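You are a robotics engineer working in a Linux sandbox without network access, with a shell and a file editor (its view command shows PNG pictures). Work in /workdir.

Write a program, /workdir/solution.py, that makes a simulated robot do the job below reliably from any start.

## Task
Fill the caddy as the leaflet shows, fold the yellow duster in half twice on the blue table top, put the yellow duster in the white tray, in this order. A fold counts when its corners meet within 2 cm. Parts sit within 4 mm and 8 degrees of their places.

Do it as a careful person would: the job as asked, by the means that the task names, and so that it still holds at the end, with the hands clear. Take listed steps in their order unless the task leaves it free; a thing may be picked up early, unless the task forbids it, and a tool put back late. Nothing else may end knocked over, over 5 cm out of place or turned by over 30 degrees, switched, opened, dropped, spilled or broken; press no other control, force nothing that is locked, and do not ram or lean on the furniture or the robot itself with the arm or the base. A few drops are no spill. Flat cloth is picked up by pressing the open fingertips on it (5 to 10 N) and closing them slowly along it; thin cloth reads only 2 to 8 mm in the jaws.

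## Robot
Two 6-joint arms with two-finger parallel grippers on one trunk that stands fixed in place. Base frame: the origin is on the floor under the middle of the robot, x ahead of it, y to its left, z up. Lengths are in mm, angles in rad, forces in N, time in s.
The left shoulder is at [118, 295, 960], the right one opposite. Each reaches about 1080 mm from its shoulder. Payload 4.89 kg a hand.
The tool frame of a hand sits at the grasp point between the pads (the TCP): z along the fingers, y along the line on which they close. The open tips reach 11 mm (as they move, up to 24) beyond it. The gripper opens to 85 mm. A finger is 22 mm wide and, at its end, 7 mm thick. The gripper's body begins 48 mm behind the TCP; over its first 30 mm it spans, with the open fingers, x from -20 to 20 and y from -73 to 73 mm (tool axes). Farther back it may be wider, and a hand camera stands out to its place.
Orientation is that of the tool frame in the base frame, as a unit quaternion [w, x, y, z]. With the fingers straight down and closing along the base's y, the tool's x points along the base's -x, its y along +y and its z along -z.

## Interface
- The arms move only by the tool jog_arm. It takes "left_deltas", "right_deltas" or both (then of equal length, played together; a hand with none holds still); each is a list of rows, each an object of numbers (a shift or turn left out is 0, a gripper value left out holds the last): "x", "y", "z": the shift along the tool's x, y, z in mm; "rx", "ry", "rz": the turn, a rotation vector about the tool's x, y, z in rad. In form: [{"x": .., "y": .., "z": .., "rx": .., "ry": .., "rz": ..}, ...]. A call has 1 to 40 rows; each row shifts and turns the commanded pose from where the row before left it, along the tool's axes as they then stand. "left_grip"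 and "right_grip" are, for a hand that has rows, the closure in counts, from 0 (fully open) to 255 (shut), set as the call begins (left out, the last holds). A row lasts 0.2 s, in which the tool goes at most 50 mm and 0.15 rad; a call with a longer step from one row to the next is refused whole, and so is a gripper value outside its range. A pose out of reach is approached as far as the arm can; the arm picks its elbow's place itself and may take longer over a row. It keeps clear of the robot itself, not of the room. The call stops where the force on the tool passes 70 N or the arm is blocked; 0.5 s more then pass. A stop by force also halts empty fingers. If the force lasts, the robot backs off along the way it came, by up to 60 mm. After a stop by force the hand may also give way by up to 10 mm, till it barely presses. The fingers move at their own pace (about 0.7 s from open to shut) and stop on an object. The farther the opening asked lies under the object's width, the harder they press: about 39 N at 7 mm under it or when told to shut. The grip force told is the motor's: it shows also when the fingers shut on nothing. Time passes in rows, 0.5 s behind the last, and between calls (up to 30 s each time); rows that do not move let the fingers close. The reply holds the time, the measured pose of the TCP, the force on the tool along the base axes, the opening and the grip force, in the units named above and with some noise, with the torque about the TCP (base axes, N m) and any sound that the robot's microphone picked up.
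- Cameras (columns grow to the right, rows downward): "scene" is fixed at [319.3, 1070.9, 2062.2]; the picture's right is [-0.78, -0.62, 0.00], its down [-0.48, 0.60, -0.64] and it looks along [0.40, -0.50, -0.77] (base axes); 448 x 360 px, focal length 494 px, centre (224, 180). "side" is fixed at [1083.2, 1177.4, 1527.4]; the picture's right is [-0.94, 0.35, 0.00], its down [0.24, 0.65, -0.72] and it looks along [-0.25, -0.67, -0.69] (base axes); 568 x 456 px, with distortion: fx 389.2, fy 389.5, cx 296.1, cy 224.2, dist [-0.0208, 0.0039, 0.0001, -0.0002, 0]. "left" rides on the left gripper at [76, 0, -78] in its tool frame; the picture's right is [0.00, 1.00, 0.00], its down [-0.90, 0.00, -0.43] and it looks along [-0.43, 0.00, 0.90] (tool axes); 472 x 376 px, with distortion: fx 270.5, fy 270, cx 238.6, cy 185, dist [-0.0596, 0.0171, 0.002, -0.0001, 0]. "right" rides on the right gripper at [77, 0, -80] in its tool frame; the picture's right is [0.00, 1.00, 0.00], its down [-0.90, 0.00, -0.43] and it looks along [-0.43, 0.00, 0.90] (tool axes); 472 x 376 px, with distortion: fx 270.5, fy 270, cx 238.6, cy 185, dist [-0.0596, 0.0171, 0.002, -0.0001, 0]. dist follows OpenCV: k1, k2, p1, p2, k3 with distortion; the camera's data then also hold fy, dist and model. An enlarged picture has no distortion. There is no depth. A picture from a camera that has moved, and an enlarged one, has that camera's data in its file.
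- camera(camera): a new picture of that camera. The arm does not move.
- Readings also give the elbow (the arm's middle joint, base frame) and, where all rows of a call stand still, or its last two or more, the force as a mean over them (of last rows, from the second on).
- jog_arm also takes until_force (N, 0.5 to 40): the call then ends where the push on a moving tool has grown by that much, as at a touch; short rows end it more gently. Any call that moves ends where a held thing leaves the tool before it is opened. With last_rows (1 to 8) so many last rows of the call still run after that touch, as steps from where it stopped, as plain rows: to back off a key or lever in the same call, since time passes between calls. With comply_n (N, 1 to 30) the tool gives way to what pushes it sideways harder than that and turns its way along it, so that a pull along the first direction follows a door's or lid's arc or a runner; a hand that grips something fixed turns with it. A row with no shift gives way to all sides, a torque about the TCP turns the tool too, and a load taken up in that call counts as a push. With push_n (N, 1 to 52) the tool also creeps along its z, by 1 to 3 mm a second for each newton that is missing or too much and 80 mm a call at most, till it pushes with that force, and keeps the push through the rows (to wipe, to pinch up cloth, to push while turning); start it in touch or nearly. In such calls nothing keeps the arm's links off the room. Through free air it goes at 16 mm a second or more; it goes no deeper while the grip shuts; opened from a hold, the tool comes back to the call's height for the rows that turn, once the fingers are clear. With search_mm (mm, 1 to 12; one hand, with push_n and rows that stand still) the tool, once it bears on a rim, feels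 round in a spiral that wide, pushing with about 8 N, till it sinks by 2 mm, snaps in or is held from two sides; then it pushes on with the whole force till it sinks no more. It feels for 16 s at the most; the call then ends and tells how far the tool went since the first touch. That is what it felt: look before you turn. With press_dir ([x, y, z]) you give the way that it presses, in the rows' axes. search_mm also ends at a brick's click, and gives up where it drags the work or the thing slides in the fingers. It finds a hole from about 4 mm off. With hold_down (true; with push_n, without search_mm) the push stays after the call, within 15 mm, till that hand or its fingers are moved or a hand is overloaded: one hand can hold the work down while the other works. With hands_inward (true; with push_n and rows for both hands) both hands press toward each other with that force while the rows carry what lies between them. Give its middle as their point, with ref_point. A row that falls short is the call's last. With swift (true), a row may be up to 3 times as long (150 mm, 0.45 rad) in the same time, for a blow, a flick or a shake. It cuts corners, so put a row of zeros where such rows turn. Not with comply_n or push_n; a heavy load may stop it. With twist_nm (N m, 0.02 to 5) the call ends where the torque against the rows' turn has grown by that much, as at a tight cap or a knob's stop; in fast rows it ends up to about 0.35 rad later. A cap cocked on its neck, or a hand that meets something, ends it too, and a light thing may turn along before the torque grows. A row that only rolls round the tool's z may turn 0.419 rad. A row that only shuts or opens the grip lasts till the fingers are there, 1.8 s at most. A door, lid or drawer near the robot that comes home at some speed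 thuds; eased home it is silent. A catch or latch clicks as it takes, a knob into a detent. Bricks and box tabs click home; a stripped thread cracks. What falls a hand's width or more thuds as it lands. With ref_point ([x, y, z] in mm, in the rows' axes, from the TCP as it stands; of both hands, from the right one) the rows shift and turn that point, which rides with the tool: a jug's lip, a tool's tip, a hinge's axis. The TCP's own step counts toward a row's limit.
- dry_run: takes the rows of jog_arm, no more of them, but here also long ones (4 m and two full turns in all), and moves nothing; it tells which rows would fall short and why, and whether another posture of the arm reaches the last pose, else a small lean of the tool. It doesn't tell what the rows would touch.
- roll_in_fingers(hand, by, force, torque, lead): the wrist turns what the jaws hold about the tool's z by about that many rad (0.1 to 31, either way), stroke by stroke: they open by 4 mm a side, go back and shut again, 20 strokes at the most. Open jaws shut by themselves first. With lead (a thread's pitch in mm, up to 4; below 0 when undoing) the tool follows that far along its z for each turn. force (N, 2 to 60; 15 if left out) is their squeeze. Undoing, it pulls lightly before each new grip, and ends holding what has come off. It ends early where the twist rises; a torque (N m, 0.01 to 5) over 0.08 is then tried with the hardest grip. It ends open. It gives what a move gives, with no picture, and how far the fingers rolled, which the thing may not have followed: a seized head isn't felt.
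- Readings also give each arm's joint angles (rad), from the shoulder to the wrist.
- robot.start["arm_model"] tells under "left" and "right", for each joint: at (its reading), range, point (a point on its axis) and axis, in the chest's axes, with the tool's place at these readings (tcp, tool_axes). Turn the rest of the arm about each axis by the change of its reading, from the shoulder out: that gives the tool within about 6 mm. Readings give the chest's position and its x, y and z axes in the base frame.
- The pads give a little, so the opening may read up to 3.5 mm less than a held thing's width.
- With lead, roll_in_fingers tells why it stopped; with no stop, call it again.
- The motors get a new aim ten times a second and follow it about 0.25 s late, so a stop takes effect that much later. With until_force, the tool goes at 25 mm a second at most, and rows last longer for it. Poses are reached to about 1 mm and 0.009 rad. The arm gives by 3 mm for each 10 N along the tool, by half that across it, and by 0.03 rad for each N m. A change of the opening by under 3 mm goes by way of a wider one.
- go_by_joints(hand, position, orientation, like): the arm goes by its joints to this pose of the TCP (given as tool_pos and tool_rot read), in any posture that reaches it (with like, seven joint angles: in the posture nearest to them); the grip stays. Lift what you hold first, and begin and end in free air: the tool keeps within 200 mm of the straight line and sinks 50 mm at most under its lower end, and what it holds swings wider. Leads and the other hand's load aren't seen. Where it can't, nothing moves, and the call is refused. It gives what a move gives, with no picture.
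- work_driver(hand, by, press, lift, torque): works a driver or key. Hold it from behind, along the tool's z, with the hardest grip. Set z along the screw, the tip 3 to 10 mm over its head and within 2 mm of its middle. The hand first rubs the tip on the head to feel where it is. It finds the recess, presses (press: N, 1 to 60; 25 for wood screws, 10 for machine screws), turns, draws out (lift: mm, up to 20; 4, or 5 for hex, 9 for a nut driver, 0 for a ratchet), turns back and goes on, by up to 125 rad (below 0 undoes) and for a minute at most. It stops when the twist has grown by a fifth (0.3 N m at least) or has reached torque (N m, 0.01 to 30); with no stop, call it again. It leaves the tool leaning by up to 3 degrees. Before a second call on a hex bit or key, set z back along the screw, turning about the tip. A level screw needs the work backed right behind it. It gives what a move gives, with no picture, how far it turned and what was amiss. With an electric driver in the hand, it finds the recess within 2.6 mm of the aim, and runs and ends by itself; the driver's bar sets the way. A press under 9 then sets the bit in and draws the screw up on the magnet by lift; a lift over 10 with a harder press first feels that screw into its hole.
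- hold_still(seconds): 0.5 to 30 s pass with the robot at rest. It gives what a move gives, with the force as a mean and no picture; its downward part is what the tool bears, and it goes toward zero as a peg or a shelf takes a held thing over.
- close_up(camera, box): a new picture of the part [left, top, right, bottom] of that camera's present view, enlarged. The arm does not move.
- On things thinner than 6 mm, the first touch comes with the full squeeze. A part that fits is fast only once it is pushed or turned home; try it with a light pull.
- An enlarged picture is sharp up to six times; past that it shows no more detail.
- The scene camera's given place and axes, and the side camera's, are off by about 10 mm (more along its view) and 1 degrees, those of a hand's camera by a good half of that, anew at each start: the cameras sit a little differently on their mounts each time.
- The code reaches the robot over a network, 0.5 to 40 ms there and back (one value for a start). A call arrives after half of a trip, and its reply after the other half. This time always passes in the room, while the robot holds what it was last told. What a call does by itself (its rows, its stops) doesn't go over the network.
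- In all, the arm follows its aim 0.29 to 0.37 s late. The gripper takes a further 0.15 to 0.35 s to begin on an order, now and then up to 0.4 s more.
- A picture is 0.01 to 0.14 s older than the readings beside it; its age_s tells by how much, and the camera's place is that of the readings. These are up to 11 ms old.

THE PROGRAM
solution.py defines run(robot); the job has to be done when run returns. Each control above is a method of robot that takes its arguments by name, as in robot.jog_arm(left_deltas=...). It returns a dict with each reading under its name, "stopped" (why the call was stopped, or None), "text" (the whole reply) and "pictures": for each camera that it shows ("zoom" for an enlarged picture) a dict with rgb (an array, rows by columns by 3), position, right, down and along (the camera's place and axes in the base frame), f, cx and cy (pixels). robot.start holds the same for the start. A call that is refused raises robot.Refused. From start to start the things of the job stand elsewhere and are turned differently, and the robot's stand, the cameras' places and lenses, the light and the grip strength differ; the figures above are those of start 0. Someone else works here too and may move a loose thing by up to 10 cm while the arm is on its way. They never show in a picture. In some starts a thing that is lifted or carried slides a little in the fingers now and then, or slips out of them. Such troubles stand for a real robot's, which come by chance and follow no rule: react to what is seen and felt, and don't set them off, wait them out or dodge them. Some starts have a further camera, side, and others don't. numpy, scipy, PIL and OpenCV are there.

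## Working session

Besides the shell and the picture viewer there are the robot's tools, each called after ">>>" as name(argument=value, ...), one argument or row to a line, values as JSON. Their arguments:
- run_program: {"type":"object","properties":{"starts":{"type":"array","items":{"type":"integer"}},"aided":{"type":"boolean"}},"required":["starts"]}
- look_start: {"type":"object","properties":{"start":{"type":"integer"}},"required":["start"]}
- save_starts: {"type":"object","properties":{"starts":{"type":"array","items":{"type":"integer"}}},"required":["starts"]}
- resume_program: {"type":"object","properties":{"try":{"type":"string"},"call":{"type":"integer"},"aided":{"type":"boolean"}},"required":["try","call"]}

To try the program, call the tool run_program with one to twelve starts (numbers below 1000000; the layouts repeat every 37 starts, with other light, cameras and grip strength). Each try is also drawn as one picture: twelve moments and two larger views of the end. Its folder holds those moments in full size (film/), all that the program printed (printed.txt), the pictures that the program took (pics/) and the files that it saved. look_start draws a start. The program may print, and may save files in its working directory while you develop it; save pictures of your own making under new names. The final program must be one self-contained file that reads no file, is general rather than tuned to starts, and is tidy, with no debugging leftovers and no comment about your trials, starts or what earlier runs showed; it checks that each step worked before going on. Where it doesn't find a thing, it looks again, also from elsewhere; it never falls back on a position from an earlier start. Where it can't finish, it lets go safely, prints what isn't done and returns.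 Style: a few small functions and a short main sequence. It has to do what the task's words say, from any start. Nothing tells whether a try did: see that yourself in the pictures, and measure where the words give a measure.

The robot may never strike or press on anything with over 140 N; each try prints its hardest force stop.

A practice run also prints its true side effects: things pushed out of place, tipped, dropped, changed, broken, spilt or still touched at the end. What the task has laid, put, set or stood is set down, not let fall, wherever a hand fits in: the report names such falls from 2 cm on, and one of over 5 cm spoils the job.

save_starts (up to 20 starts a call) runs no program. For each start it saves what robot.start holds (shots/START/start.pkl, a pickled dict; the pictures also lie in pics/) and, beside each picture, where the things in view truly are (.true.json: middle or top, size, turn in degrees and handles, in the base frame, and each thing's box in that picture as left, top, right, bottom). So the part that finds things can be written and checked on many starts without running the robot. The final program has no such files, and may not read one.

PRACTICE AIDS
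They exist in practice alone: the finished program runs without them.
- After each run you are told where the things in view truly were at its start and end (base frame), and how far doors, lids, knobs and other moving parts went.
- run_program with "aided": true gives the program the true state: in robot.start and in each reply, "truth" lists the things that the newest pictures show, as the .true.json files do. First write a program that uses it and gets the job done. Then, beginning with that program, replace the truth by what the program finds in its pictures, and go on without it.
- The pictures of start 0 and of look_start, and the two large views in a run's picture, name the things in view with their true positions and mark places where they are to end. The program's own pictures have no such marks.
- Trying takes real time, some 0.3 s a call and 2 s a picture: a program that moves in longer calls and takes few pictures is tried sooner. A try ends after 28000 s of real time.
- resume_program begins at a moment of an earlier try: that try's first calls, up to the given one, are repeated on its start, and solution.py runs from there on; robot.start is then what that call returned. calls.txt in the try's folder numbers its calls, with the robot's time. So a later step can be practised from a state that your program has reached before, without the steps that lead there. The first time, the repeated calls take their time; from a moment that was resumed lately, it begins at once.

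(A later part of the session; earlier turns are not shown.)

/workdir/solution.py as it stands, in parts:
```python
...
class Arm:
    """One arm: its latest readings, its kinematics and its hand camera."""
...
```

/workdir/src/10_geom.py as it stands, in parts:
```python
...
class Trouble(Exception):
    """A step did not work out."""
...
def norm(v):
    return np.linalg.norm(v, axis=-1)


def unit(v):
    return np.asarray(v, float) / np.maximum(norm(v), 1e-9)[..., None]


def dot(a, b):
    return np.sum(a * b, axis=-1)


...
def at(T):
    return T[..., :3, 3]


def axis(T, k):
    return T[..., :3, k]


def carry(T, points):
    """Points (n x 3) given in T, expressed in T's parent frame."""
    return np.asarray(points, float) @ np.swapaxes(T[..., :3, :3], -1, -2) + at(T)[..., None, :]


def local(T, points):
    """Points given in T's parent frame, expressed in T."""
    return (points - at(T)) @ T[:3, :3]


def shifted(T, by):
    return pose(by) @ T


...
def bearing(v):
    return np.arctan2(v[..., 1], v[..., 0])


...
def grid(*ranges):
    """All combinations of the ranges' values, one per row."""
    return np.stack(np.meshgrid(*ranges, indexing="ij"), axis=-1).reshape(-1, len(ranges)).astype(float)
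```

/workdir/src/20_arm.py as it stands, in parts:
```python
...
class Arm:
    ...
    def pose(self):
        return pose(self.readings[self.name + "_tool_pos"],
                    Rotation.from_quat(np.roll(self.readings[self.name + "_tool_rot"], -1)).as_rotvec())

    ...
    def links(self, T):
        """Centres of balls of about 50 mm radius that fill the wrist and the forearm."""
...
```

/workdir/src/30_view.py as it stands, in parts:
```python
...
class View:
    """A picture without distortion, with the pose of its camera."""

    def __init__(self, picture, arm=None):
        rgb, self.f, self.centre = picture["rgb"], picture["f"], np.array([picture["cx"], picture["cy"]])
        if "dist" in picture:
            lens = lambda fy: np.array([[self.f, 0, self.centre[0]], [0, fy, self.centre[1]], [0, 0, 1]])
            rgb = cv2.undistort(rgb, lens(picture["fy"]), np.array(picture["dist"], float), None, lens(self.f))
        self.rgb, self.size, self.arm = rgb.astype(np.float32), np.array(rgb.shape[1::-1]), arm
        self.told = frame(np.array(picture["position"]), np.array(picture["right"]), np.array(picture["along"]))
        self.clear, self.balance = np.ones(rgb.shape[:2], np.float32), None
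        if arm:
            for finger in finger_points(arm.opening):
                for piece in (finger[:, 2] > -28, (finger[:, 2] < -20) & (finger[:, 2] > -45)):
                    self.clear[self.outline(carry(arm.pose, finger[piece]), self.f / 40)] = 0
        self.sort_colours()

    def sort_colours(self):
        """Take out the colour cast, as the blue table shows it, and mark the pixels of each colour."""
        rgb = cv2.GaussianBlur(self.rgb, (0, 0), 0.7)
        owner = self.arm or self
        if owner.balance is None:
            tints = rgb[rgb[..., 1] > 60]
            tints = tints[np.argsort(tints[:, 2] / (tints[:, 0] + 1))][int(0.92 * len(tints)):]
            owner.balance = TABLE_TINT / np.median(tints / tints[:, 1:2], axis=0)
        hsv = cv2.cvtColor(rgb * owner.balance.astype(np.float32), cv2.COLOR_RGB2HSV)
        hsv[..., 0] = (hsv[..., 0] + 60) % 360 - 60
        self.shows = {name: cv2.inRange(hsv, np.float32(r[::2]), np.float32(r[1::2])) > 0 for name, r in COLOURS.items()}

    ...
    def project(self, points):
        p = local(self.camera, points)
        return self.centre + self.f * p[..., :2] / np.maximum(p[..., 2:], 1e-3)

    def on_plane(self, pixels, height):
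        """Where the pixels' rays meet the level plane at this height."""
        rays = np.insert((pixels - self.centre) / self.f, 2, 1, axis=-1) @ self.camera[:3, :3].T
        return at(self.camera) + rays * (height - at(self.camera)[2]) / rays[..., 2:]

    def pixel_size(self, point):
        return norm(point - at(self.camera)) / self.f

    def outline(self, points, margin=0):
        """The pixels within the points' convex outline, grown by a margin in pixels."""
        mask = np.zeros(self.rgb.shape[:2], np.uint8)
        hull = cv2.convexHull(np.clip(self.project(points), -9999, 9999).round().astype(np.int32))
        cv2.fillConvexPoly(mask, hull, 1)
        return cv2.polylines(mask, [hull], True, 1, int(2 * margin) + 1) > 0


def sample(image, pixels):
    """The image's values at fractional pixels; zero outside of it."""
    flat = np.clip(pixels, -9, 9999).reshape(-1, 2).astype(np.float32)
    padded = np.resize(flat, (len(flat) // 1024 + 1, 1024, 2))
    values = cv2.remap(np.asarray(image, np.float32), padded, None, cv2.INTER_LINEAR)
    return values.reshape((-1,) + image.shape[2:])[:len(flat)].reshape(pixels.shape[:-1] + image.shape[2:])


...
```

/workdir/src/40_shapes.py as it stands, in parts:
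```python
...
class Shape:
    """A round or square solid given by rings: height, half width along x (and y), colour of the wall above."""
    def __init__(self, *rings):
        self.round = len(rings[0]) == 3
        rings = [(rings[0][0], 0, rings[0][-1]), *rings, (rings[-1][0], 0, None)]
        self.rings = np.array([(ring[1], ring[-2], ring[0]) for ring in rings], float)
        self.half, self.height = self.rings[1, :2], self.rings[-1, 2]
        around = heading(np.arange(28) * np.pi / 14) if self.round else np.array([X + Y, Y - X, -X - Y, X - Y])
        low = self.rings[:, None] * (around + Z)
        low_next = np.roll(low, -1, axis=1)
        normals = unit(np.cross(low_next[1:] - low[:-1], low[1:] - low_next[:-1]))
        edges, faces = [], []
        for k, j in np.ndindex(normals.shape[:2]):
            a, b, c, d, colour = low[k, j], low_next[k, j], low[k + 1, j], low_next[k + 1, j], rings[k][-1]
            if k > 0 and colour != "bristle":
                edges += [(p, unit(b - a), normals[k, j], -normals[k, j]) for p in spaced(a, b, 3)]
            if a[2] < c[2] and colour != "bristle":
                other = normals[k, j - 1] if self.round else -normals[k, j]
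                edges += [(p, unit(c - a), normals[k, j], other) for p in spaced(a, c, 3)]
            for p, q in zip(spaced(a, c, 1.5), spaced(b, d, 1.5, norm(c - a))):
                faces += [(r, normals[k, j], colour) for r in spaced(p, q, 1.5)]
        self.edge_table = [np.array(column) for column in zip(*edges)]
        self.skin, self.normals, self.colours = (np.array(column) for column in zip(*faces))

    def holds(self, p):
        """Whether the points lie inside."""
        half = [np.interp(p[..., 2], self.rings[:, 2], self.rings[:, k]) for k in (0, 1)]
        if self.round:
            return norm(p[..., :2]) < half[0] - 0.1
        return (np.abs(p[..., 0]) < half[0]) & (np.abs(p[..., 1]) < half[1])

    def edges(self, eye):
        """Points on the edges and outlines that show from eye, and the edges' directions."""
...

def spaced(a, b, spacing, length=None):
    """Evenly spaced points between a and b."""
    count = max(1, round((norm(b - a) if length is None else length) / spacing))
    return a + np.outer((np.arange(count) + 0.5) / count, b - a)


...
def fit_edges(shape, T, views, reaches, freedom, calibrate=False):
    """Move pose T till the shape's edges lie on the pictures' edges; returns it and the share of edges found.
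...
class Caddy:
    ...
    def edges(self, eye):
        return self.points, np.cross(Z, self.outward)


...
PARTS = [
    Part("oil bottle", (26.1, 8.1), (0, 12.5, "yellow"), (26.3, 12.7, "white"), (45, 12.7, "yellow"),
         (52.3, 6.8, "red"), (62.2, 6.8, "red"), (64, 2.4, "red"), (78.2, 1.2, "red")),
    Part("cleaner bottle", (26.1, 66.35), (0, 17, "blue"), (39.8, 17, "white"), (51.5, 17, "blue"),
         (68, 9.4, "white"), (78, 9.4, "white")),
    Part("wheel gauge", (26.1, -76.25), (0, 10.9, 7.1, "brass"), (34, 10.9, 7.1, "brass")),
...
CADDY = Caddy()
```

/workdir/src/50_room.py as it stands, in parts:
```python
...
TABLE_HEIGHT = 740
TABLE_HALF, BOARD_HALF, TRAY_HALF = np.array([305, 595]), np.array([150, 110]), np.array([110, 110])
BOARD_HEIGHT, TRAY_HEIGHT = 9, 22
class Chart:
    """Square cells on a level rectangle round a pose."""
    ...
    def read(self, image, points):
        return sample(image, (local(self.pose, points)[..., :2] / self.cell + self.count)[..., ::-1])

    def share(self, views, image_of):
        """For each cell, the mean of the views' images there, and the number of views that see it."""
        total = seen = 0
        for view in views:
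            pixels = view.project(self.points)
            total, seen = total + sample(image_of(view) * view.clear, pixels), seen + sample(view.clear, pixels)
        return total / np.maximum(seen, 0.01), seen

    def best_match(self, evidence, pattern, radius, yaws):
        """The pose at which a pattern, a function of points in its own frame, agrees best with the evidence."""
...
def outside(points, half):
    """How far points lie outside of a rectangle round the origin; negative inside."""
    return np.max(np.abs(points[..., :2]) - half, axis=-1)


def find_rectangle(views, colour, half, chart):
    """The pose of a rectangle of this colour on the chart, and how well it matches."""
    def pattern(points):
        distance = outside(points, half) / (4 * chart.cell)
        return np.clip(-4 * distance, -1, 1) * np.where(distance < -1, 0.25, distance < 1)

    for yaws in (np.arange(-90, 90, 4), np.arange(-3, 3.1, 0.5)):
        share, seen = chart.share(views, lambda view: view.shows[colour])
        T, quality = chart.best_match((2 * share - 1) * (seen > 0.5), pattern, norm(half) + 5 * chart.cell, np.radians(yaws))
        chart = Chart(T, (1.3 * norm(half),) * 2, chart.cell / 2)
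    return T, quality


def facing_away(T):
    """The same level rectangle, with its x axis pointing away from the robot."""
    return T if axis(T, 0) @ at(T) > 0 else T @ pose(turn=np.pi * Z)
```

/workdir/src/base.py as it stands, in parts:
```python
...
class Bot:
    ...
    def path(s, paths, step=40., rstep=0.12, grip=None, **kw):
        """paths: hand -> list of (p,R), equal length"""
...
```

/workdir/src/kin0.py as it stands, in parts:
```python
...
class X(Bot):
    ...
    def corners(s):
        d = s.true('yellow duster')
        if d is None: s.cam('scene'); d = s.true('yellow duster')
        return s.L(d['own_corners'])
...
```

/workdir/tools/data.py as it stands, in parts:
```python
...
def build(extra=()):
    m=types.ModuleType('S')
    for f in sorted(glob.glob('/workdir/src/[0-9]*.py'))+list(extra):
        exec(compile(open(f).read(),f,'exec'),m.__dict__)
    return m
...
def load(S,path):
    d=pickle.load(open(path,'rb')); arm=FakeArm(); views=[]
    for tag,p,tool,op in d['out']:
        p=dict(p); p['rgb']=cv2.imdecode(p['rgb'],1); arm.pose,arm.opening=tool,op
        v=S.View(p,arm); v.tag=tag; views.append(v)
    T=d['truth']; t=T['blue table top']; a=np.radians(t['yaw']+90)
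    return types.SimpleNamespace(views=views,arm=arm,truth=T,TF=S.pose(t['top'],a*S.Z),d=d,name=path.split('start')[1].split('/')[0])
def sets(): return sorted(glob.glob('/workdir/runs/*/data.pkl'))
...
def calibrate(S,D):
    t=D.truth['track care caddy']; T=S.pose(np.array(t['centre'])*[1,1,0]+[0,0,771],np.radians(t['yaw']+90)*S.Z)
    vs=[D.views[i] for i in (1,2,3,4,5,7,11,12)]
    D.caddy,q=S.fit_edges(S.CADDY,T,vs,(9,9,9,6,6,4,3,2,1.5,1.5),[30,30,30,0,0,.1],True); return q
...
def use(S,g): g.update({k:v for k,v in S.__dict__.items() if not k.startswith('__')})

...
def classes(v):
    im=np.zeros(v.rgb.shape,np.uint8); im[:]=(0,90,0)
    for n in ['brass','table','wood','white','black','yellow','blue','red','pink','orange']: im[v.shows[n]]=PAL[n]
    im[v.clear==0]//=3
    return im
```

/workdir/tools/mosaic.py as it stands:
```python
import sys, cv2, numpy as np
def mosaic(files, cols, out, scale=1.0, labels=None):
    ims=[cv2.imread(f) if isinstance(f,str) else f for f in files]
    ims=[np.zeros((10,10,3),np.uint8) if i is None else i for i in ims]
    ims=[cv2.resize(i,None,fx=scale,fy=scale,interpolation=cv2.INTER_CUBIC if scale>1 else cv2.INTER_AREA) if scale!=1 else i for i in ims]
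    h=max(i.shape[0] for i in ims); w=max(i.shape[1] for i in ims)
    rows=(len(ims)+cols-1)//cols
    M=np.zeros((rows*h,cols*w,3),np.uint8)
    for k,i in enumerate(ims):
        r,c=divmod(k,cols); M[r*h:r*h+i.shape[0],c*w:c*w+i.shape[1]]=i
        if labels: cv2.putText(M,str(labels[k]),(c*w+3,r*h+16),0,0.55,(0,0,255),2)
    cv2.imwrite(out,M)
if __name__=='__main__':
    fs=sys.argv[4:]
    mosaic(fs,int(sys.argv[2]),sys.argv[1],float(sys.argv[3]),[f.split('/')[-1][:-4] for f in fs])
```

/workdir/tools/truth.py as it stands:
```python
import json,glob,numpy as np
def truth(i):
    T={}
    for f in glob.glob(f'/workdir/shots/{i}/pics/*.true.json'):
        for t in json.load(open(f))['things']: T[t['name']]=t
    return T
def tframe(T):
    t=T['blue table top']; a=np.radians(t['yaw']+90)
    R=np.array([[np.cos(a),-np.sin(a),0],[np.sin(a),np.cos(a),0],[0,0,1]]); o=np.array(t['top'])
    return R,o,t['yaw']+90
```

View /workdir/view/a.png

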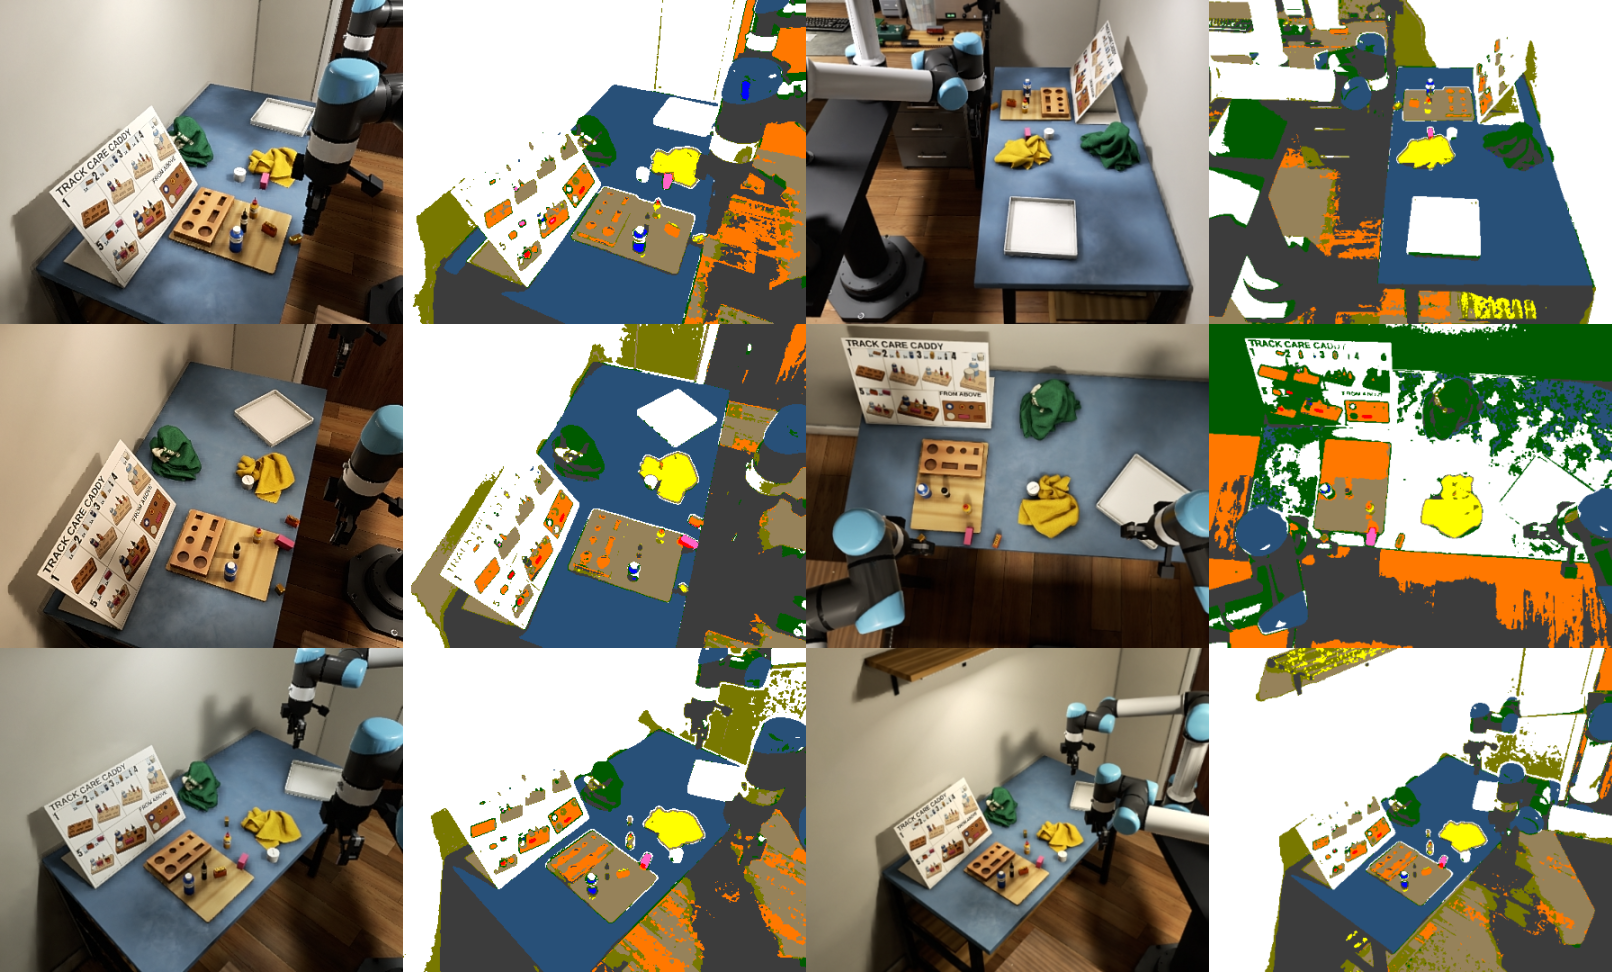

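```bash
cd /workdir && python3 - <<'E'
s=open('src/30_view.py').read()
s=s.replace("def __init__(self, picture, arm=None):","def __init__(self, picture, arm=None, in_the_way=()):")
s=s.replace('''        if arm:
            for finger''','''        for ball in in_the_way:
            if local(self.camera, ball)[2] > 0:
                self.clear[self.outline(ball[None], 100 / self.pixel_size(ball))] = 0
        if arm:
            for finger''')
s=s.replace("tints = rgb[rgb[..., 1] > 60]","tints = rgb[(rgb[..., 1] > 60) & (self.clear > 0)]")
s=s.replace("return cv2.polylines(mask, [hull], True, 1, int(2 * margin) + 1) > 0","return cv2.distanceTransform(1 - mask, cv2.DIST_L2, 3) <= margin")
open('src/30_view.py','w').write(s)
s=open('src/50_room.py').read()
s=s.replace("np.where(distance < -1, 0.25, distance < 1)","np.where(distance < 0, 0.5, distance < 1)").replace("(2 * share - 1) * (seen > 0.5)","(share - 0.2) * (seen > 0.5)")
open('src/50_room.py','w').write(s)
E
cat > /tmp/tab.py <<'E'
import sys,pickle,time; sys.path.insert(0,'/workdir/tools')
from data import *
from truth import *
S=build(); use(S,globals()); E=[]
for i in range(37):
    st=pickle.load(open(f'shots/{i}/start.pkl','rb')); R,o,yaw=tframe(truth(i)); e=[]
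    rb=types.SimpleNamespace(start=st); balls=np.concatenate([a.links(a.pose) for a in (Arm(rb,'left',st),Arm(rb,'right',st))])
    for cams in (['scene'],['scene','side']):
        vs=[View(st['pictures'][c],None,balls) for c in cams]
        T,q=find_rectangle(vs,'table',TABLE_HALF,Chart(pose((600,0,740)),(1300,1500),20)); T=facing_away(T)
        e+=[*((at(T)-o)@R)[:2],np.degrees(bearing(axis(T,0)))-yaw,q]
    E.append(e)
E=np.array(E); np.set_printoptions(suppress=True,precision=2); print(E.min(0),E.max(0),E.std(0),sep='\n')
E
python3 /tmp/tab.py
```

```text
[-39.99 -69.78   0.     0.18 -40.53 -60.34  -0.5    0.23]
[46.34 50.48 29.5   0.3   9.99 50.22  8.    0.31]
[16.34 28.03  4.88  0.03 12.13 22.12  1.83  0.02]
```

```bash
cd /workdir && cat >> /tmp/tab.py <<'E'
F=[]
for i in np.argsort(-np.maximum(abs(E[:,2]),abs(E[:,6])))[:3]:
    print(i,E[i]); st=pickle.load(open(f'shots/{i}/start.pkl','rb'))
    rb=types.SimpleNamespace(start=st); balls=np.concatenate([a.links(a.pose) for a in (Arm(rb,'left',st),Arm(rb,'right',st))])
    for c in ('scene','side'):
        v=View(st['pictures'][c],None,balls); F+=[cv2.resize(x,(448,360)) for x in (bgr(v),classes(v))]
mosaic(F,4,'view/a.png',0.7)
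E
python3 /tmp/tab.py
```

```text
[-39.99 -69.78   0.     0.18 -40.53 -60.34  -0.5    0.23]
[46.34 50.48 29.5   0.3   9.99 50.22  8.    0.31]
[16.34 28.03  4.88  0.03 12.13 22.12  1.83  0.02]
7 [ 46.34 -26.34  29.5    0.18   0.    10.    -0.5    0.24]
36 [-11.89  21.58   8.5    0.23  -9.99   9.65   0.5    0.26]
12 [-15.75  45.23   5.5    0.27 -21.3   42.92   8.     0.25]
```

View /workdir/view/a.png

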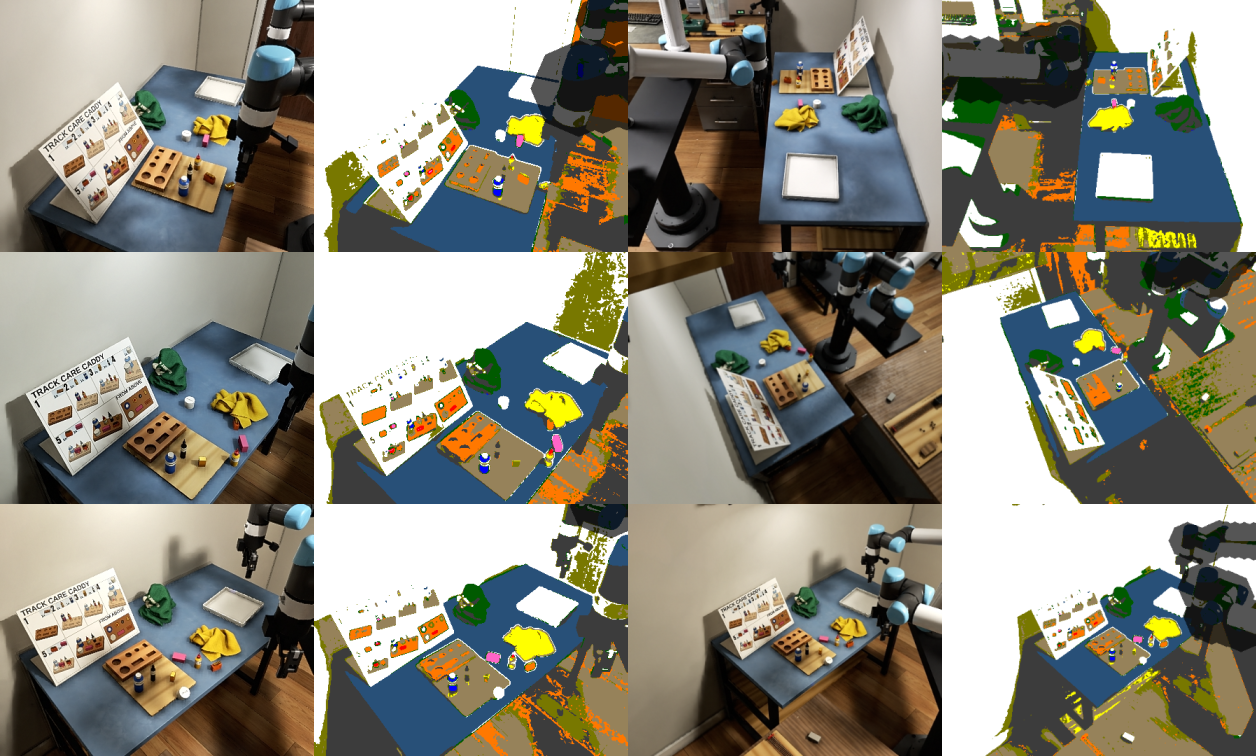

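```bash
cd /workdir && sed -i 's/(share - 0.2) \* (seen > 0.5)/share/' src/50_room.py && python3 /tmp/tab.py
```

```text
[-39.99 -69.78   0.     0.27 -31.64 -60.34  -0.5    0.31]
[40.   55.68 29.5   0.4   9.99 50.22  6.5   0.4 ]
[16.49 28.97  4.83  0.03 11.47 22.25  1.78  0.02]
7 [ 40.   -30.    29.5    0.29   0.    10.    -0.5    0.33]
14 [-20.   -30.     7.5    0.33   9.99  -9.65   0.     0.37]
36 [-20.    30.     7.     0.32  -9.99   9.65   0.5    0.35]
```

```bash
cd /workdir && python3 - <<'E'
import sys,pickle,time; sys.path.insert(0,'/workdir/tools')
from data import *
from truth import *
S=build(); use(S,globals()); F=[]
for i in (7,14,36,12):
    st=pickle.load(open(f'shots/{i}/start.pkl','rb')); R,o,yaw=tframe(truth(i))
    rb=types.SimpleNamespace(start=st); balls=np.concatenate([a.links(a.pose) for a in (Arm(rb,'left',st),Arm(rb,'right',st))])
    vs=[View(st['pictures']['scene'],None,balls)]; ch=Chart(pose((600,0,740)),(1300,1500),10)
    sh,seen=ch.share(vs,lambda v:v.shows['table']); im=np.uint8(np.dstack([sh*255,seen*80,seen*80]))
    T,q=find_rectangle(vs,'table',TABLE_HALF,Chart(pose((600,0,740)),(1300,1500),20))
    for P,c in ((T,(0,0,255)),(pose(o,np.radians(yaw)*Z),(0,255,0))):
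        p=local(ch.pose,carry(P,np.array([[1,1,0],[1,-1,0],[-1,-1,0],[-1,1,0]])*[305,595,0]))[:,:2]/10+ch.count
        cv2.polylines(im,[np.int32(p[:,::-1])],True,c)
    F.append(im)
mosaic(F,4,'view/a.png',1.2)
E
```

```text
(no output)
```

View /workdir/view/a.png

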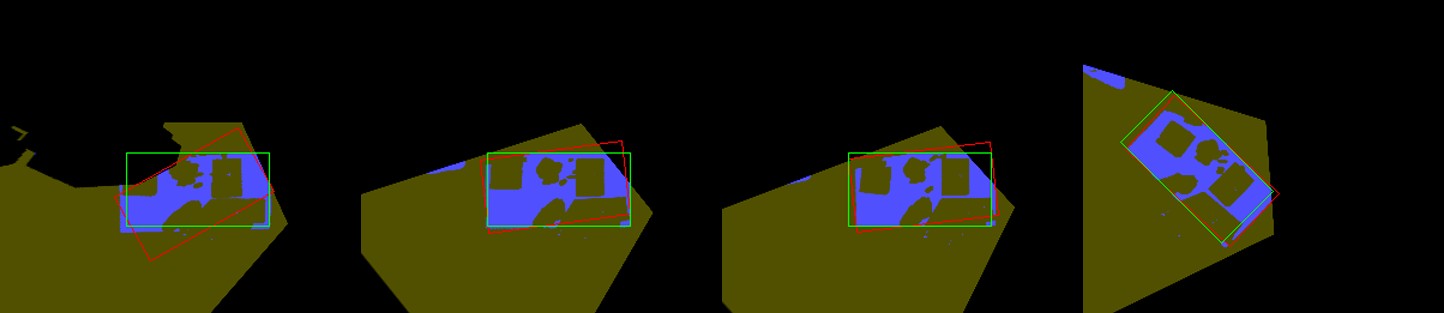

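```bash
cd /workdir && python3 - <<'E'
s=open('src/50_room.py').read()
a=s.index('def facing_away')
s=s[:a]+'''def facing_away(T):
    """The same level rectangle, with its x axis pointing away from the robot."""
    return T if axis(T, 0) @ at(T) > 0 else T @ pose(turn=np.pi * Z)


def rough_table(views):
    """The middle of the blue table top, with x across it, as the fixed cameras show it."""
    chart = Chart(pose((600, 0, TABLE_HEIGHT)), (1300, 1500), 10)
    blue = chart.points[ndimage.binary_opening(chart.share(views, lambda view: view.shows["table"])[0] > 0.4, iterations=2)]
    if len(blue) < 500:
        raise Trouble("the blue table is not in sight")
    blue = blue[norm(blue - np.median(blue, axis=0)) < 850]
    middle, size, angle = cv2.minAreaRect(np.float32(blue[:, :2]))
    return facing_away(pose((*middle, TABLE_HEIGHT), np.radians(angle + 90 * (size[0] > size[1])) * Z))
'''
open('src/50_room.py','w').write(s)
s=open('/tmp/tab.py').read()
s=s.replace("T,q=find_rectangle(vs,'table',TABLE_HALF,Chart(pose((600,0,740)),(1300,1500),20)); T=facing_away(T)","T,q=rough_table(vs),0")
open('/tmp/tab.py','w').write(s)
E
python3 /tmp/tab.py
```

```text
[-188.41 -163.45   -9.93    0.   -270.   -157.87   -1.17    0.  ]
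[56.06 65.   56.71  0.   38.89 53.39  3.01  0.  ]
[59.09 58.09  9.81  0.   83.02 52.93  0.66  0.  ]
34 [  56.06   59.     56.71    0.   -155.     10.      0.      0.  ]
13 [ 21.93 -32.21  18.14   0.   -12.68  -0.27  -0.57   0.  ]
2 [ -31.01 -136.06   -9.93    0.   -108.89 -114.55   -0.      0.  ]
```

```bash
cd /workdir && python3 - <<'E'
s=open('src/50_room.py').read()
a=s.index('def rough_table')
s=s[:a]+'''def blobs(mask):
    """The mask's connected pieces, largest first."""
    labels, _ = ndimage.label(mask)
    return (labels == k + 1 for k in np.argsort(-np.bincount(labels.ravel())[1:]))


def rough_table(views):
    """The middle of the blue table top, with x across it, as the fixed cameras show it."""
    chart = Chart(pose((600, 0, TABLE_HEIGHT)), (1300, 1500), 10)
    blue = ndimage.binary_opening(chart.share(views, lambda view: view.shows["table"])[0] > 0.4, iterations=2)
    if blue.sum() < 500:
        raise Trouble("the blue table is not in sight")
    blue &= next(blobs(ndimage.binary_dilation(blue, iterations=8)))
    middle, size, angle = cv2.minAreaRect(np.float32(chart.points[blue][:, :2]))
    return facing_away(pose((*middle, TABLE_HEIGHT), np.radians(angle + 90 * (size[0] > size[1])) * Z))
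'''
open('src/50_room.py','w').write(s)
E
python3 /tmp/tab.py
```

```text
[ -49.5  -267.29   -0.97    0.   -187.38 -263.75  -90.      0.  ]
[55.55 51.62 29.58  0.   38.89 53.39  3.01  0.  ]
[22.89 96.57  6.53  0.   35.15 49.42 14.67  0.  ]
1 [ -49.5  -267.29   -0.      0.   -187.38 -263.75  -90.      0.  ]
7 [  55.55 -245.5    29.58    0.     20.     -5.     -0.      0.  ]
34 [ 13.75   1.64  19.03   0.   -10.    10.     0.     0.  ]
```

```bash
cd /workdir && python3 - <<'E'
s=open('src/50_room.py').read()
s=s[:s.index('def rough_table')].rstrip()+'\n'
s=s.replace('''    def pattern(points):
        distance = outside(points, half) / (4 * chart.cell)
        return np.clip(-4 * distance, -1, 1) * np.where(distance < 0, 0.5, distance < 1)
''','''    def pattern(points):
        distance = outside(points, half) / chart.cell
        return np.clip(0.5 - distance, 0, 1.5) - 0.5 * (distance < 5)
''')
open('src/50_room.py','w').write(s)
s=open('/tmp/tab.py').read()
s=s.replace("T,q=rough_table(vs),0","T,q=find_rectangle(vs,'table',TABLE_HALF+20,Chart(pose((600,0,740)),(1300,1500),20)); T=facing_away(T)")
open('/tmp/tab.py','w').write(s)
E
python3 /tmp/tab.py
```

```text
[-30.35 -44.02  -1.5    0.31 -20.35 -30.    -0.5    0.39]
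[55.95 50.34 12.5   0.5  24.75 40.35  4.5   0.49]
[18.07 24.26  2.18  0.04  9.91 16.48  0.87  0.02]
34 [  0.59   5.16  12.5    0.36 -20.    10.     0.5    0.46]
13 [ -9.84 -13.14   4.5    0.35 -20.35  -0.01   0.5    0.49]
5 [ 20.59 -44.02   1.5    0.45  -4.06  36.15   4.5    0.41]
```

```bash
cd /workdir && python3 - <<'E'
s=open('src/40_shapes.py').read()
a=s.index("            for p, q in zip(spaced(a, c, 1.5)"); b=s.index("    def holds")
s=s[:a]+'''            faces.append((a, b, c, d, normals[k, j], colour, norm(np.cross(d - a, c - b)) / 2))
        self.edge_table = [np.array(column) for column in zip(*edges)]
        self.corners = low.reshape(-1, 3)
        a, b, c, d, normals, colours, areas = (np.array(column) for column in zip(*faces))
        spread, u, v = (np.outer([0.8192, 0.671, 0.5497], np.arange(2000)) % 1)[..., None]
        face = np.searchsorted(np.cumsum(areas), spread[:, 0] * areas.sum())
        self.skin = (1 - v) * (a[face] + u * (b - a)[face]) + v * (c[face] + u * (d - c)[face])
        self.normals, self.colours = normals[face], colours[face]

'''+s[b:]
s=s.replace('''def spaced(a, b, spacing, length=None):
    """Evenly spaced points between a and b."""
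    count = max(1, round((norm(b - a) if length is None else length) / spacing))''','''def spaced(a, b, spacing):
    """Evenly spaced points between a and b."""
    count = max(1, round(norm(b - a) / spacing))''')
open('src/40_shapes.py','w').write(s)
s=open('src/50_room.py').read()
s+='''

def box(T, half, depth):
    """The corners of a box whose top is centred on T."""
    return carry(T, grid([-half[0], half[0]], [-half[1], half[1]], [0, -depth]))


def duster_pixels(view):
    """The big yellow pieces of a picture."""
    pixel = view.pixel_size(view.on_plane(view.centre, TABLE_HEIGHT))
    yellow = view.shows["yellow"] & (view.clear > 0)
    solid = cv2.distanceTransform(np.uint8(ndimage.binary_fill_holes(yellow)), cv2.DIST_L2, 3)
    return ndimage.binary_propagation(solid > 20 / pixel, mask=solid > 0)


class Room:
    """Where the table and the things on it are, and how high each spot of the table is built up."""

    def __init__(self, table):
        self.table = table
        self.board = self.caddy = self.tray = None

    def ground(self, points):
        """The height of the table, the board or the caddy under the points."""
        heights = np.full(points.shape[:-1], at(self.table)[2])
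        for T, half in ((self.board, BOARD_HALF), (self.caddy, CADDY.half)):
            heights[outside(local(T, points), half) < 0] = at(T)[2]
        return heights

    def weigh(self, view, known):
        """Note for each colour how much each pixel speaks for a part of that colour, other than the known ones."""
        wood = view.shows["wood"] & view.outline(box(self.board, BOARD_HALF, BOARD_HEIGHT), 2)
        open_question = (view.clear > 0) & ~view.outline(box(self.caddy, CADDY.half, CADDY.height), 2)
        for part in known:
            open_question &= ~view.outline(carry(part.pose, part.shape.corners), 1)
        warm = open_question & view.outline(box(self.table, TABLE_HALF, 0)) & ~ndimage.binary_dilation(duster_pixels(view), iterations=2)
        against = np.where(view.shows["table"], -1, np.where(wood, -0.5, -0.2))
        view.evidence = {}
        for colour, shows in view.shows.items():
            counts = warm if colour in ("brass", "bristle", "yellow", "orange") else open_question
            view.evidence[colour] = np.float32(np.where(shows & ~wood, 1.0 * counts, against * open_question))
'''
open('src/50_room.py','w').write(s)
E
cat > src/60_parts.py <<'E'


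# ---------------------------------------------------------------- finding the parts

RESTING = pose(turn=np.pi / 2 * np.array([0 * Z, Y, X, 2 * X]))
DICE = np.random.default_rng(0)


def agreement(shape, poses, views, count=300):
    """For each pose, how much the pictures speak for the shape being there; about 1 at best."""
    points = carry(poses, shape.skin[:count]).astype(np.float32)
    normals = (shape.normals[:count] @ np.swapaxes(poses[:, :3, :3], 1, 2)).astype(np.float32)
    total = 0
    for view in views:
        sight = unit(at(view.camera) - points[:, :1].mean(axis=0)).astype(np.float32) if False else unit(at(view.camera) - at(poses)).astype(np.float32)
        facing, pixels = np.maximum(normals @ sight[:, :, None], 0)[..., 0], view.project(points)
        for colour in set(shape.colours):
            own = shape.colours[:count] == colour
            total = total + dot(facing[:, own], sample(view.evidence[colour], pixels[:, own]))
    return total * 4 / count / len(views)


def laid_down(room, shape, middles, turns):
    """Poses of the shape with these middles and turns, lowered or raised till they touch the ground."""
    poses = pose(middles) @ turns @ pose(-Z * shape.height / 2)
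    points = carry(poses, np.r_[shape.corners[::3 if shape.round else 1], shape.skin[:40]])
    poses[:, 2, 3] += np.max(room.ground(points) - points[..., 2], axis=1)
    return poses


def likely_poses(room, shape, views, spots):
    """For each way of lying or standing, the pose near one of the spots that the pictures speak for most."""
    for rest in RESTING[[0, 1, 3] if shape.round else slice(None)]:
        middles, count = spots[DICE.integers(len(spots), size=1500)], 40
        turns = pose(turn=DICE.uniform(-np.pi, np.pi, (len(middles), 1)) * Z) @ rest
        for spread in (1, 0.7, 0.5, 0.3, 0.15, 0):
            poses = laid_down(room, shape, middles, turns)
            scores = agreement(shape, poses, views, count)
            best = np.argsort(-scores)[np.arange(240) % int(4 + 30 * spread)]
            jitter = spread * DICE.normal(size=(len(best), 6)) * (np.arange(len(best)) >= 30)[:, None]
            middles = middles[best] + 6 * jitter[:, :3]
            turns, count = pose(turn=jitter[:, 3:] * [0.15, 0.15, 0.4]) @ turns[best], 130
        yield scores.max(), poses[scores.argmax()]


def search(room, part, views, chart):
    """The likeliest poses of the part on the chart, best first, with their scores."""
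    colour = part.shape.colours[0]
    share, seen = chart.share(views, lambda view: view.evidence[colour])
    share = ndimage.gaussian_filter(np.maximum(share, 0) * np.minimum(seen, 2), 5 / chart.cell)
    found = []
    for _ in range(2):
        peak = chart.points[np.unravel_index(share.argmax(), share.shape)]
        near = norm(chart.points - peak) < 12 + part.shape.height / 3
        if share.max() > 0.15:
            found += likely_poses(room, part.shape, views, chart.points[near])
        share[near] = 0
    return sorted(found, key=lambda pair: -pair[0])
E
cat > /tmp/find.py <<'E'
import sys,pickle,time; sys.path.insert(0,'/workdir/tools')
from data import *
S=build(); use(S,globals()); np.set_printoptions(suppress=True,precision=1,linewidth=200)
def perr(part,T,t):
    c=carry(T,[[0,0,part.shape.height/2]])[0]; tilt=np.degrees(np.arccos(np.clip(T[2,2],-1,1)))
    if part.name in('wheel gauge','abrasive block'): tilt=min(tilt,180-tilt)
    return norm(c-t['centre']),tilt-t['tilt']
if __name__=='__main__':
  for p in sets():
    D=load(S,p); calibrate(S,D); t0=time.time()
    room=Room(D.TF); room.caddy=D.caddy; vs=[D.views[i] for i in (7,8,10,11,12,13)]
    room.board,q=find_rectangle(vs,'wood',BOARD_HALF,Chart(shifted(D.TF,9*Z),TABLE_HALF,4))
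    o='%s board %s %.1f'%(D.name,at(room.board)[:2]-D.truth['small parts board']['centre'][:2],np.degrees(bearing(axis(room.board,0))-bearing(axis(D.TF,0))))
    chart=Chart(D.TF@pose((-120,200,18)),(200,390),3); known=[]
    for i in (1,6,0,3,5,4,2):
        part=PARTS[i]
        for v in vs: room.weigh(v,known)
        f=search(room,part,vs,chart)
        if f:
            part.pose=f[0][1]; known.append(part)
            o+=' |%s %.2f'%(part.name.split()[i in(2,5)][:4],f[0][0])+(' %.0f %.0f'%perr(part,part.pose,D.truth[part.name]) if part.name in D.truth else ' hidden')
        else: o+=' | none'
    print(o,round(time.time()-t0,1))
E
python3 /tmp/find.py
```

```text
37 board [-0.9  0. ] 2.0 |clea 0.31 3 1 |abra 0.54 3 -4 |oil 0.44 1 2 |grap 0.28 248 91 |brus 0.79 3 6 |grea 0.53 265 62 |gaug 0.37 199 89 12.2
42 board [-0.2 -0. ] -2.0 |clea 0.33 2 6 |abra 0.69 4 -7 |oil 0.36 1 2 |grap 0.28 377 89 |brus 0.59 1 0 |grea 0.60 490 84 |gaug 0.67 3 5 12.4
43 board [-0.2  1. ] 2.0 |clea 0.35 1 4 |abra 0.63 7 15 |oil 0.35 2 2 |grap 0.21 305 87 |brus 0.51 1 3 |grea 0.64 261 167 |gaug 0.61 355 -19 10.2
45 board [ 2.7 -0.1] 2.0 |clea 0.33 3 7 |abra 0.40 3 -16 |oil 0.33 1 4 |grap 0.24 303 90 |brus 0.61 1 1 |grea 0.40 544 88 |gaug 0.24 558 89 10.4
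46 board [-1.2  1. ] 2.0 |clea 0.34 1 5 |abra 0.81 3 18 |oil 0.67 2 11 |grap 0.30 1 1 |brus 0.47 1 2 |grea 0.38 4 12 |gaug 0.23 3 17 10.9
49 board [ 0.2 -0.5] 2.0 |clea 0.35 2 6 |abra 0.93 3 -11 |oil 0.31 1 3 |grap 0.32 1 1 |brus 0.25 3 6 |grea 0.55 380 40 |gaug 0.58 2 6 10.8
54 board [ 1.3 -0.6] 2.0 |clea 0.33 2 6 |abra 0.57 4 7 |oil 0.28 3 -3 |grap 0.28 1 4 |brus 0.28 1 -2 |grea 0.54 212 15 |gaug 0.56 2 10 10.8
58 board [ 1.1 -0.1] 2.0 |clea 0.17 1 1 |abra 0.67 3 16 |oil 0.20 1 2 |grap 0.27 210 90 |brus 0.54 1 -0 |grea 0.58 256 13 |gaug 0.51 4 8 11.0
60 board [0.9 0.1] -2.0 |clea 0.74 2 -3 |abra 0.35 3 13 |oil 0.21 3 4 |grap 0.33 1 1 |brus 0.38 2 1 |grea 0.89 5 17 |gaug 0.48 3 -6 10.9
63 board [-1. -2.] -2.0 |clea 0.32 4 6 |abra 0.51 11 -55 |oil 0.18 2 1 |grap 0.27 244 88 |brus 0.31 3 7 |grea 0.61 265 64 |gaug 0.62 160 87 10.3
69 board [1.  1.9] 2.0 |clea 0.33 2 7 |abra 0.30 5 12 |oil 0.07 191 112 |grap 0.24 251 85 |brus 0.31 2 1 |grea 0.56 426 78 |gaug 0.46 165 8 11.4
70 board [1.  1.9] 2.0 |clea 0.32 3 8 |abra 0.49 4 12 |oil 0.67 3 10 |grap 0.25 243 87 |brus 0.35 2 6 |grea 0.64 268 -3 |gaug 0.35 2 5 13.8
```

```bash
cd /workdir && python3 - <<'E'
s=open('src/50_room.py').read()
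a=s.index('def find_rectangle'); b=s.index('def facing_away')
s=s[:a]+'''def find_rectangle(views, colour, half, chart):
    """The pose of a rectangle of this colour on the chart, and how well it matches."""
    def pattern(points):
        distance = outside(points, half) / chart.cell
        return np.interp(distance, (-0.5, 0.5, 4, 5), (1, -0.5, -0.5, 0))

    share, _ = chart.share(views, lambda view: view.shows[colour])
    return chart.best_match(share, pattern, norm(half) + 5 * chart.cell, np.radians(np.arange(-90, 90, 2)))


def trim_rectangle(T, half, views):
    """The pose of a level rectangle, fitted to its edges."""
    outline = Shape((0, *half, "wood"), (0.01, *half, "wood"))
    return fit_edges(outline, T, views, (20, 12, 6, 3), (9, 9, 0, 0, 0, 0.03))[0]


'''+s[b:]
a=s.index('def duster_pixels'); b=s.index('class Room')
s=s[:a]+'''def big_pieces(view, colour, radius):
    """The pixels of this colour that belong to something wider than any part."""
    radius /= view.pixel_size(view.on_plane(view.centre, TABLE_HEIGHT))
    solid = np.uint8(ndimage.binary_fill_holes(view.shows[colour] & (view.clear > 0)))
    core = cv2.distanceTransform(solid, cv2.DIST_L2, 3) > radius
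    near = cv2.distanceTransform(np.uint8(~core), cv2.DIST_L2, 3) < 2.5 * radius
    return ndimage.binary_dilation(ndimage.binary_propagation(core, mask=near & (solid > 0)), iterations=2)


'''+s[b:]
a=s.index('    def weigh')
s=s[:a]+'''    def weigh(self, view):
        """Note for each colour how much each pixel speaks for a part of that colour."""
        wood = view.shows["wood"] & view.outline(box(self.board, BOARD_HALF, BOARD_HEIGHT), 2)
        free = (view.clear > 0) & ~view.outline(box(self.caddy, CADDY.half, CADDY.height), 2)
        bare = free & view.outline(box(self.table, TABLE_HALF, 0))
        bare &= ~big_pieces(view, "yellow", 22) & ~big_pieces(view, "white", 34)
        against = np.where(view.shows["table"], -1, np.where(wood, -0.5, -0.2)) * bare
        view.evidence = {colour: np.float32(np.where(shows & ~wood, free if colour in ("pink", "blue") else bare, against))
                         for colour, shows in view.shows.items()}
'''
open('src/50_room.py','w').write(s)
s=open('src/60_parts.py').read()
s=s.replace("unit(at(view.camera) - points[:, :1].mean(axis=0)).astype(np.float32) if False else ","")
s+='''

def explain(view, part):
    """Let the part's pixels no longer speak for or against other parts."""
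    pixels = view.outline(carry(part.pose, part.shape.corners), 1)
    for image in view.evidence.values():
        image[pixels] = 0
'''
open('src/60_parts.py','w').write(s)
s=open('/tmp/find.py').read()
s=s.replace("    o='%s board","    room.board=trim_rectangle(facing_away(room.board),BOARD_HALF,vs)\n    for v in vs: room.weigh(v)\n    o='%s board")
s=s.replace("        for v in vs: room.weigh(v,known)\n","").replace("known.append(part)","[explain(v,part) for v in vs]").replace("TABLE_HALF,4)","TABLE_HALF,6)")
open('/tmp/find.py','w').write(s)
s=open('src/30_view.py').read()
s=s.replace('''        p = local(self.camera, points)
        return self.centre + self.f * p[..., :2] / np.maximum(p[..., 2:], 1e-3)''','''        lens = np.array([[self.f, 0, self.centre[0], 0], [0, self.f, self.centre[1], 0], [0, 0, 1, 0]])
        matrix = np.float32(lens @ np.linalg.inv(self.camera))
        p = matrix[:, :3] @ np.float32(points).reshape(-1, 3).T + matrix[:, 3:]
        return (p[:2] / np.maximum(p[2], 1e-3)).T.reshape(np.shape(points)[:-1] + (2,))''')
open('src/30_view.py','w').write(s)
E
python3 /tmp/find.py
```

```text
37 board [-0.1  0.7] 0.2 |clea 0.32 2 6 |abra 0.54 4 -10 |oil 0.44 1 2 |grap 0.33 2 2 |brus 0.79 2 -1 |grea 0.54 265 63 |gaug 0.21 498 84 8.1
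42 board [0.2 0.5] 0.1 |clea 0.35 2 6 |abra 0.69 3 7 |oil 0.37 2 3 |grap 0.28 378 84 |brus 0.58 1 4 |grea 0.59 453 71 |gaug 0.67 3 8 7.6
43 board [-0.3  0.2] 0.2 |clea 0.36 3 4 |abra 0.63 5 11 |oil 0.35 3 2 |grap 0.26 1 2 |brus 0.50 1 0 |grea 0.52 214 14 |gaug 0.61 357 -6 6.4
45 board [0.2 0.5] 0.2 |clea 0.33 3 7 |abra 0.41 8 6 |oil 0.32 1 4 |grap 0.30 2 3 |brus 0.61 2 4 |grea 0.87 5 18 |gaug 0.27 546 77 6.2
46 board [-0.8  0. ] 0.2 |clea 0.34 2 5 |abra 0.80 3 18 |oil 0.68 2 -3 |grap 0.31 1 1 |brus 0.47 1 2 |grea 0.49 367 69 |gaug 0.22 2 8 7.0
49 board [-0.5 -0.2] 0.2 |clea 0.35 2 6 |abra 0.93 2 -2 |oil 0.31 1 3 |grap 0.32 0 1 |brus 0.25 2 8 |grea 0.63 378 -17 |gaug 0.58 1 5 6.8
54 board [-0.6  0.5] 0.1 |clea 0.33 2 8 |abra 0.58 4 8 |oil 0.22 5 1 |grap 0.29 0 2 |brus 0.27 1 -7 |grea 0.54 216 17 |gaug 0.56 3 11 6.6
58 board [0.7 0.2] 0.1 |clea 0.18 2 3 |abra 0.67 3 13 |oil 0.20 1 2 |grap 0.30 0 0 |brus 0.54 1 -3 |grea 0.58 257 7 |gaug 0.51 4 9 6.6
60 board [-1.2  1. ] 0.1 |clea 0.74 2 -3 |abra 0.35 3 15 |oil 0.21 101 94 |grap 0.33 1 2 |brus 0.38 1 -1 |grea 0.89 3 12 |gaug 0.47 71 -2 6.7
63 board [-0.7 -1.1] -0.0 |clea 0.32 4 5 |abra 0.52 9 -57 |oil 0.19 2 2 |grap 0.34 345 143 |brus 0.31 4 9 |grea 0.55 240 59 |gaug 0.62 162 90 6.2
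69 board [-0.5  0.6] -0.0 |clea 0.33 2 8 |abra 0.30 5 2 |oil 0.12 195 109 |grap 0.31 1 1 |brus 0.32 2 1 |grea 0.71 1 179 |gaug 0.46 164 24 6.6
70 board [0.  0.6] 0.1 |clea 0.33 2 3 |abra 0.49 3 14 |oil 0.68 3 3 |grap 0.29 0 1 |brus 0.35 1 3 |grea 0.64 266 3 |gaug 0.35 2 7 6.7
```

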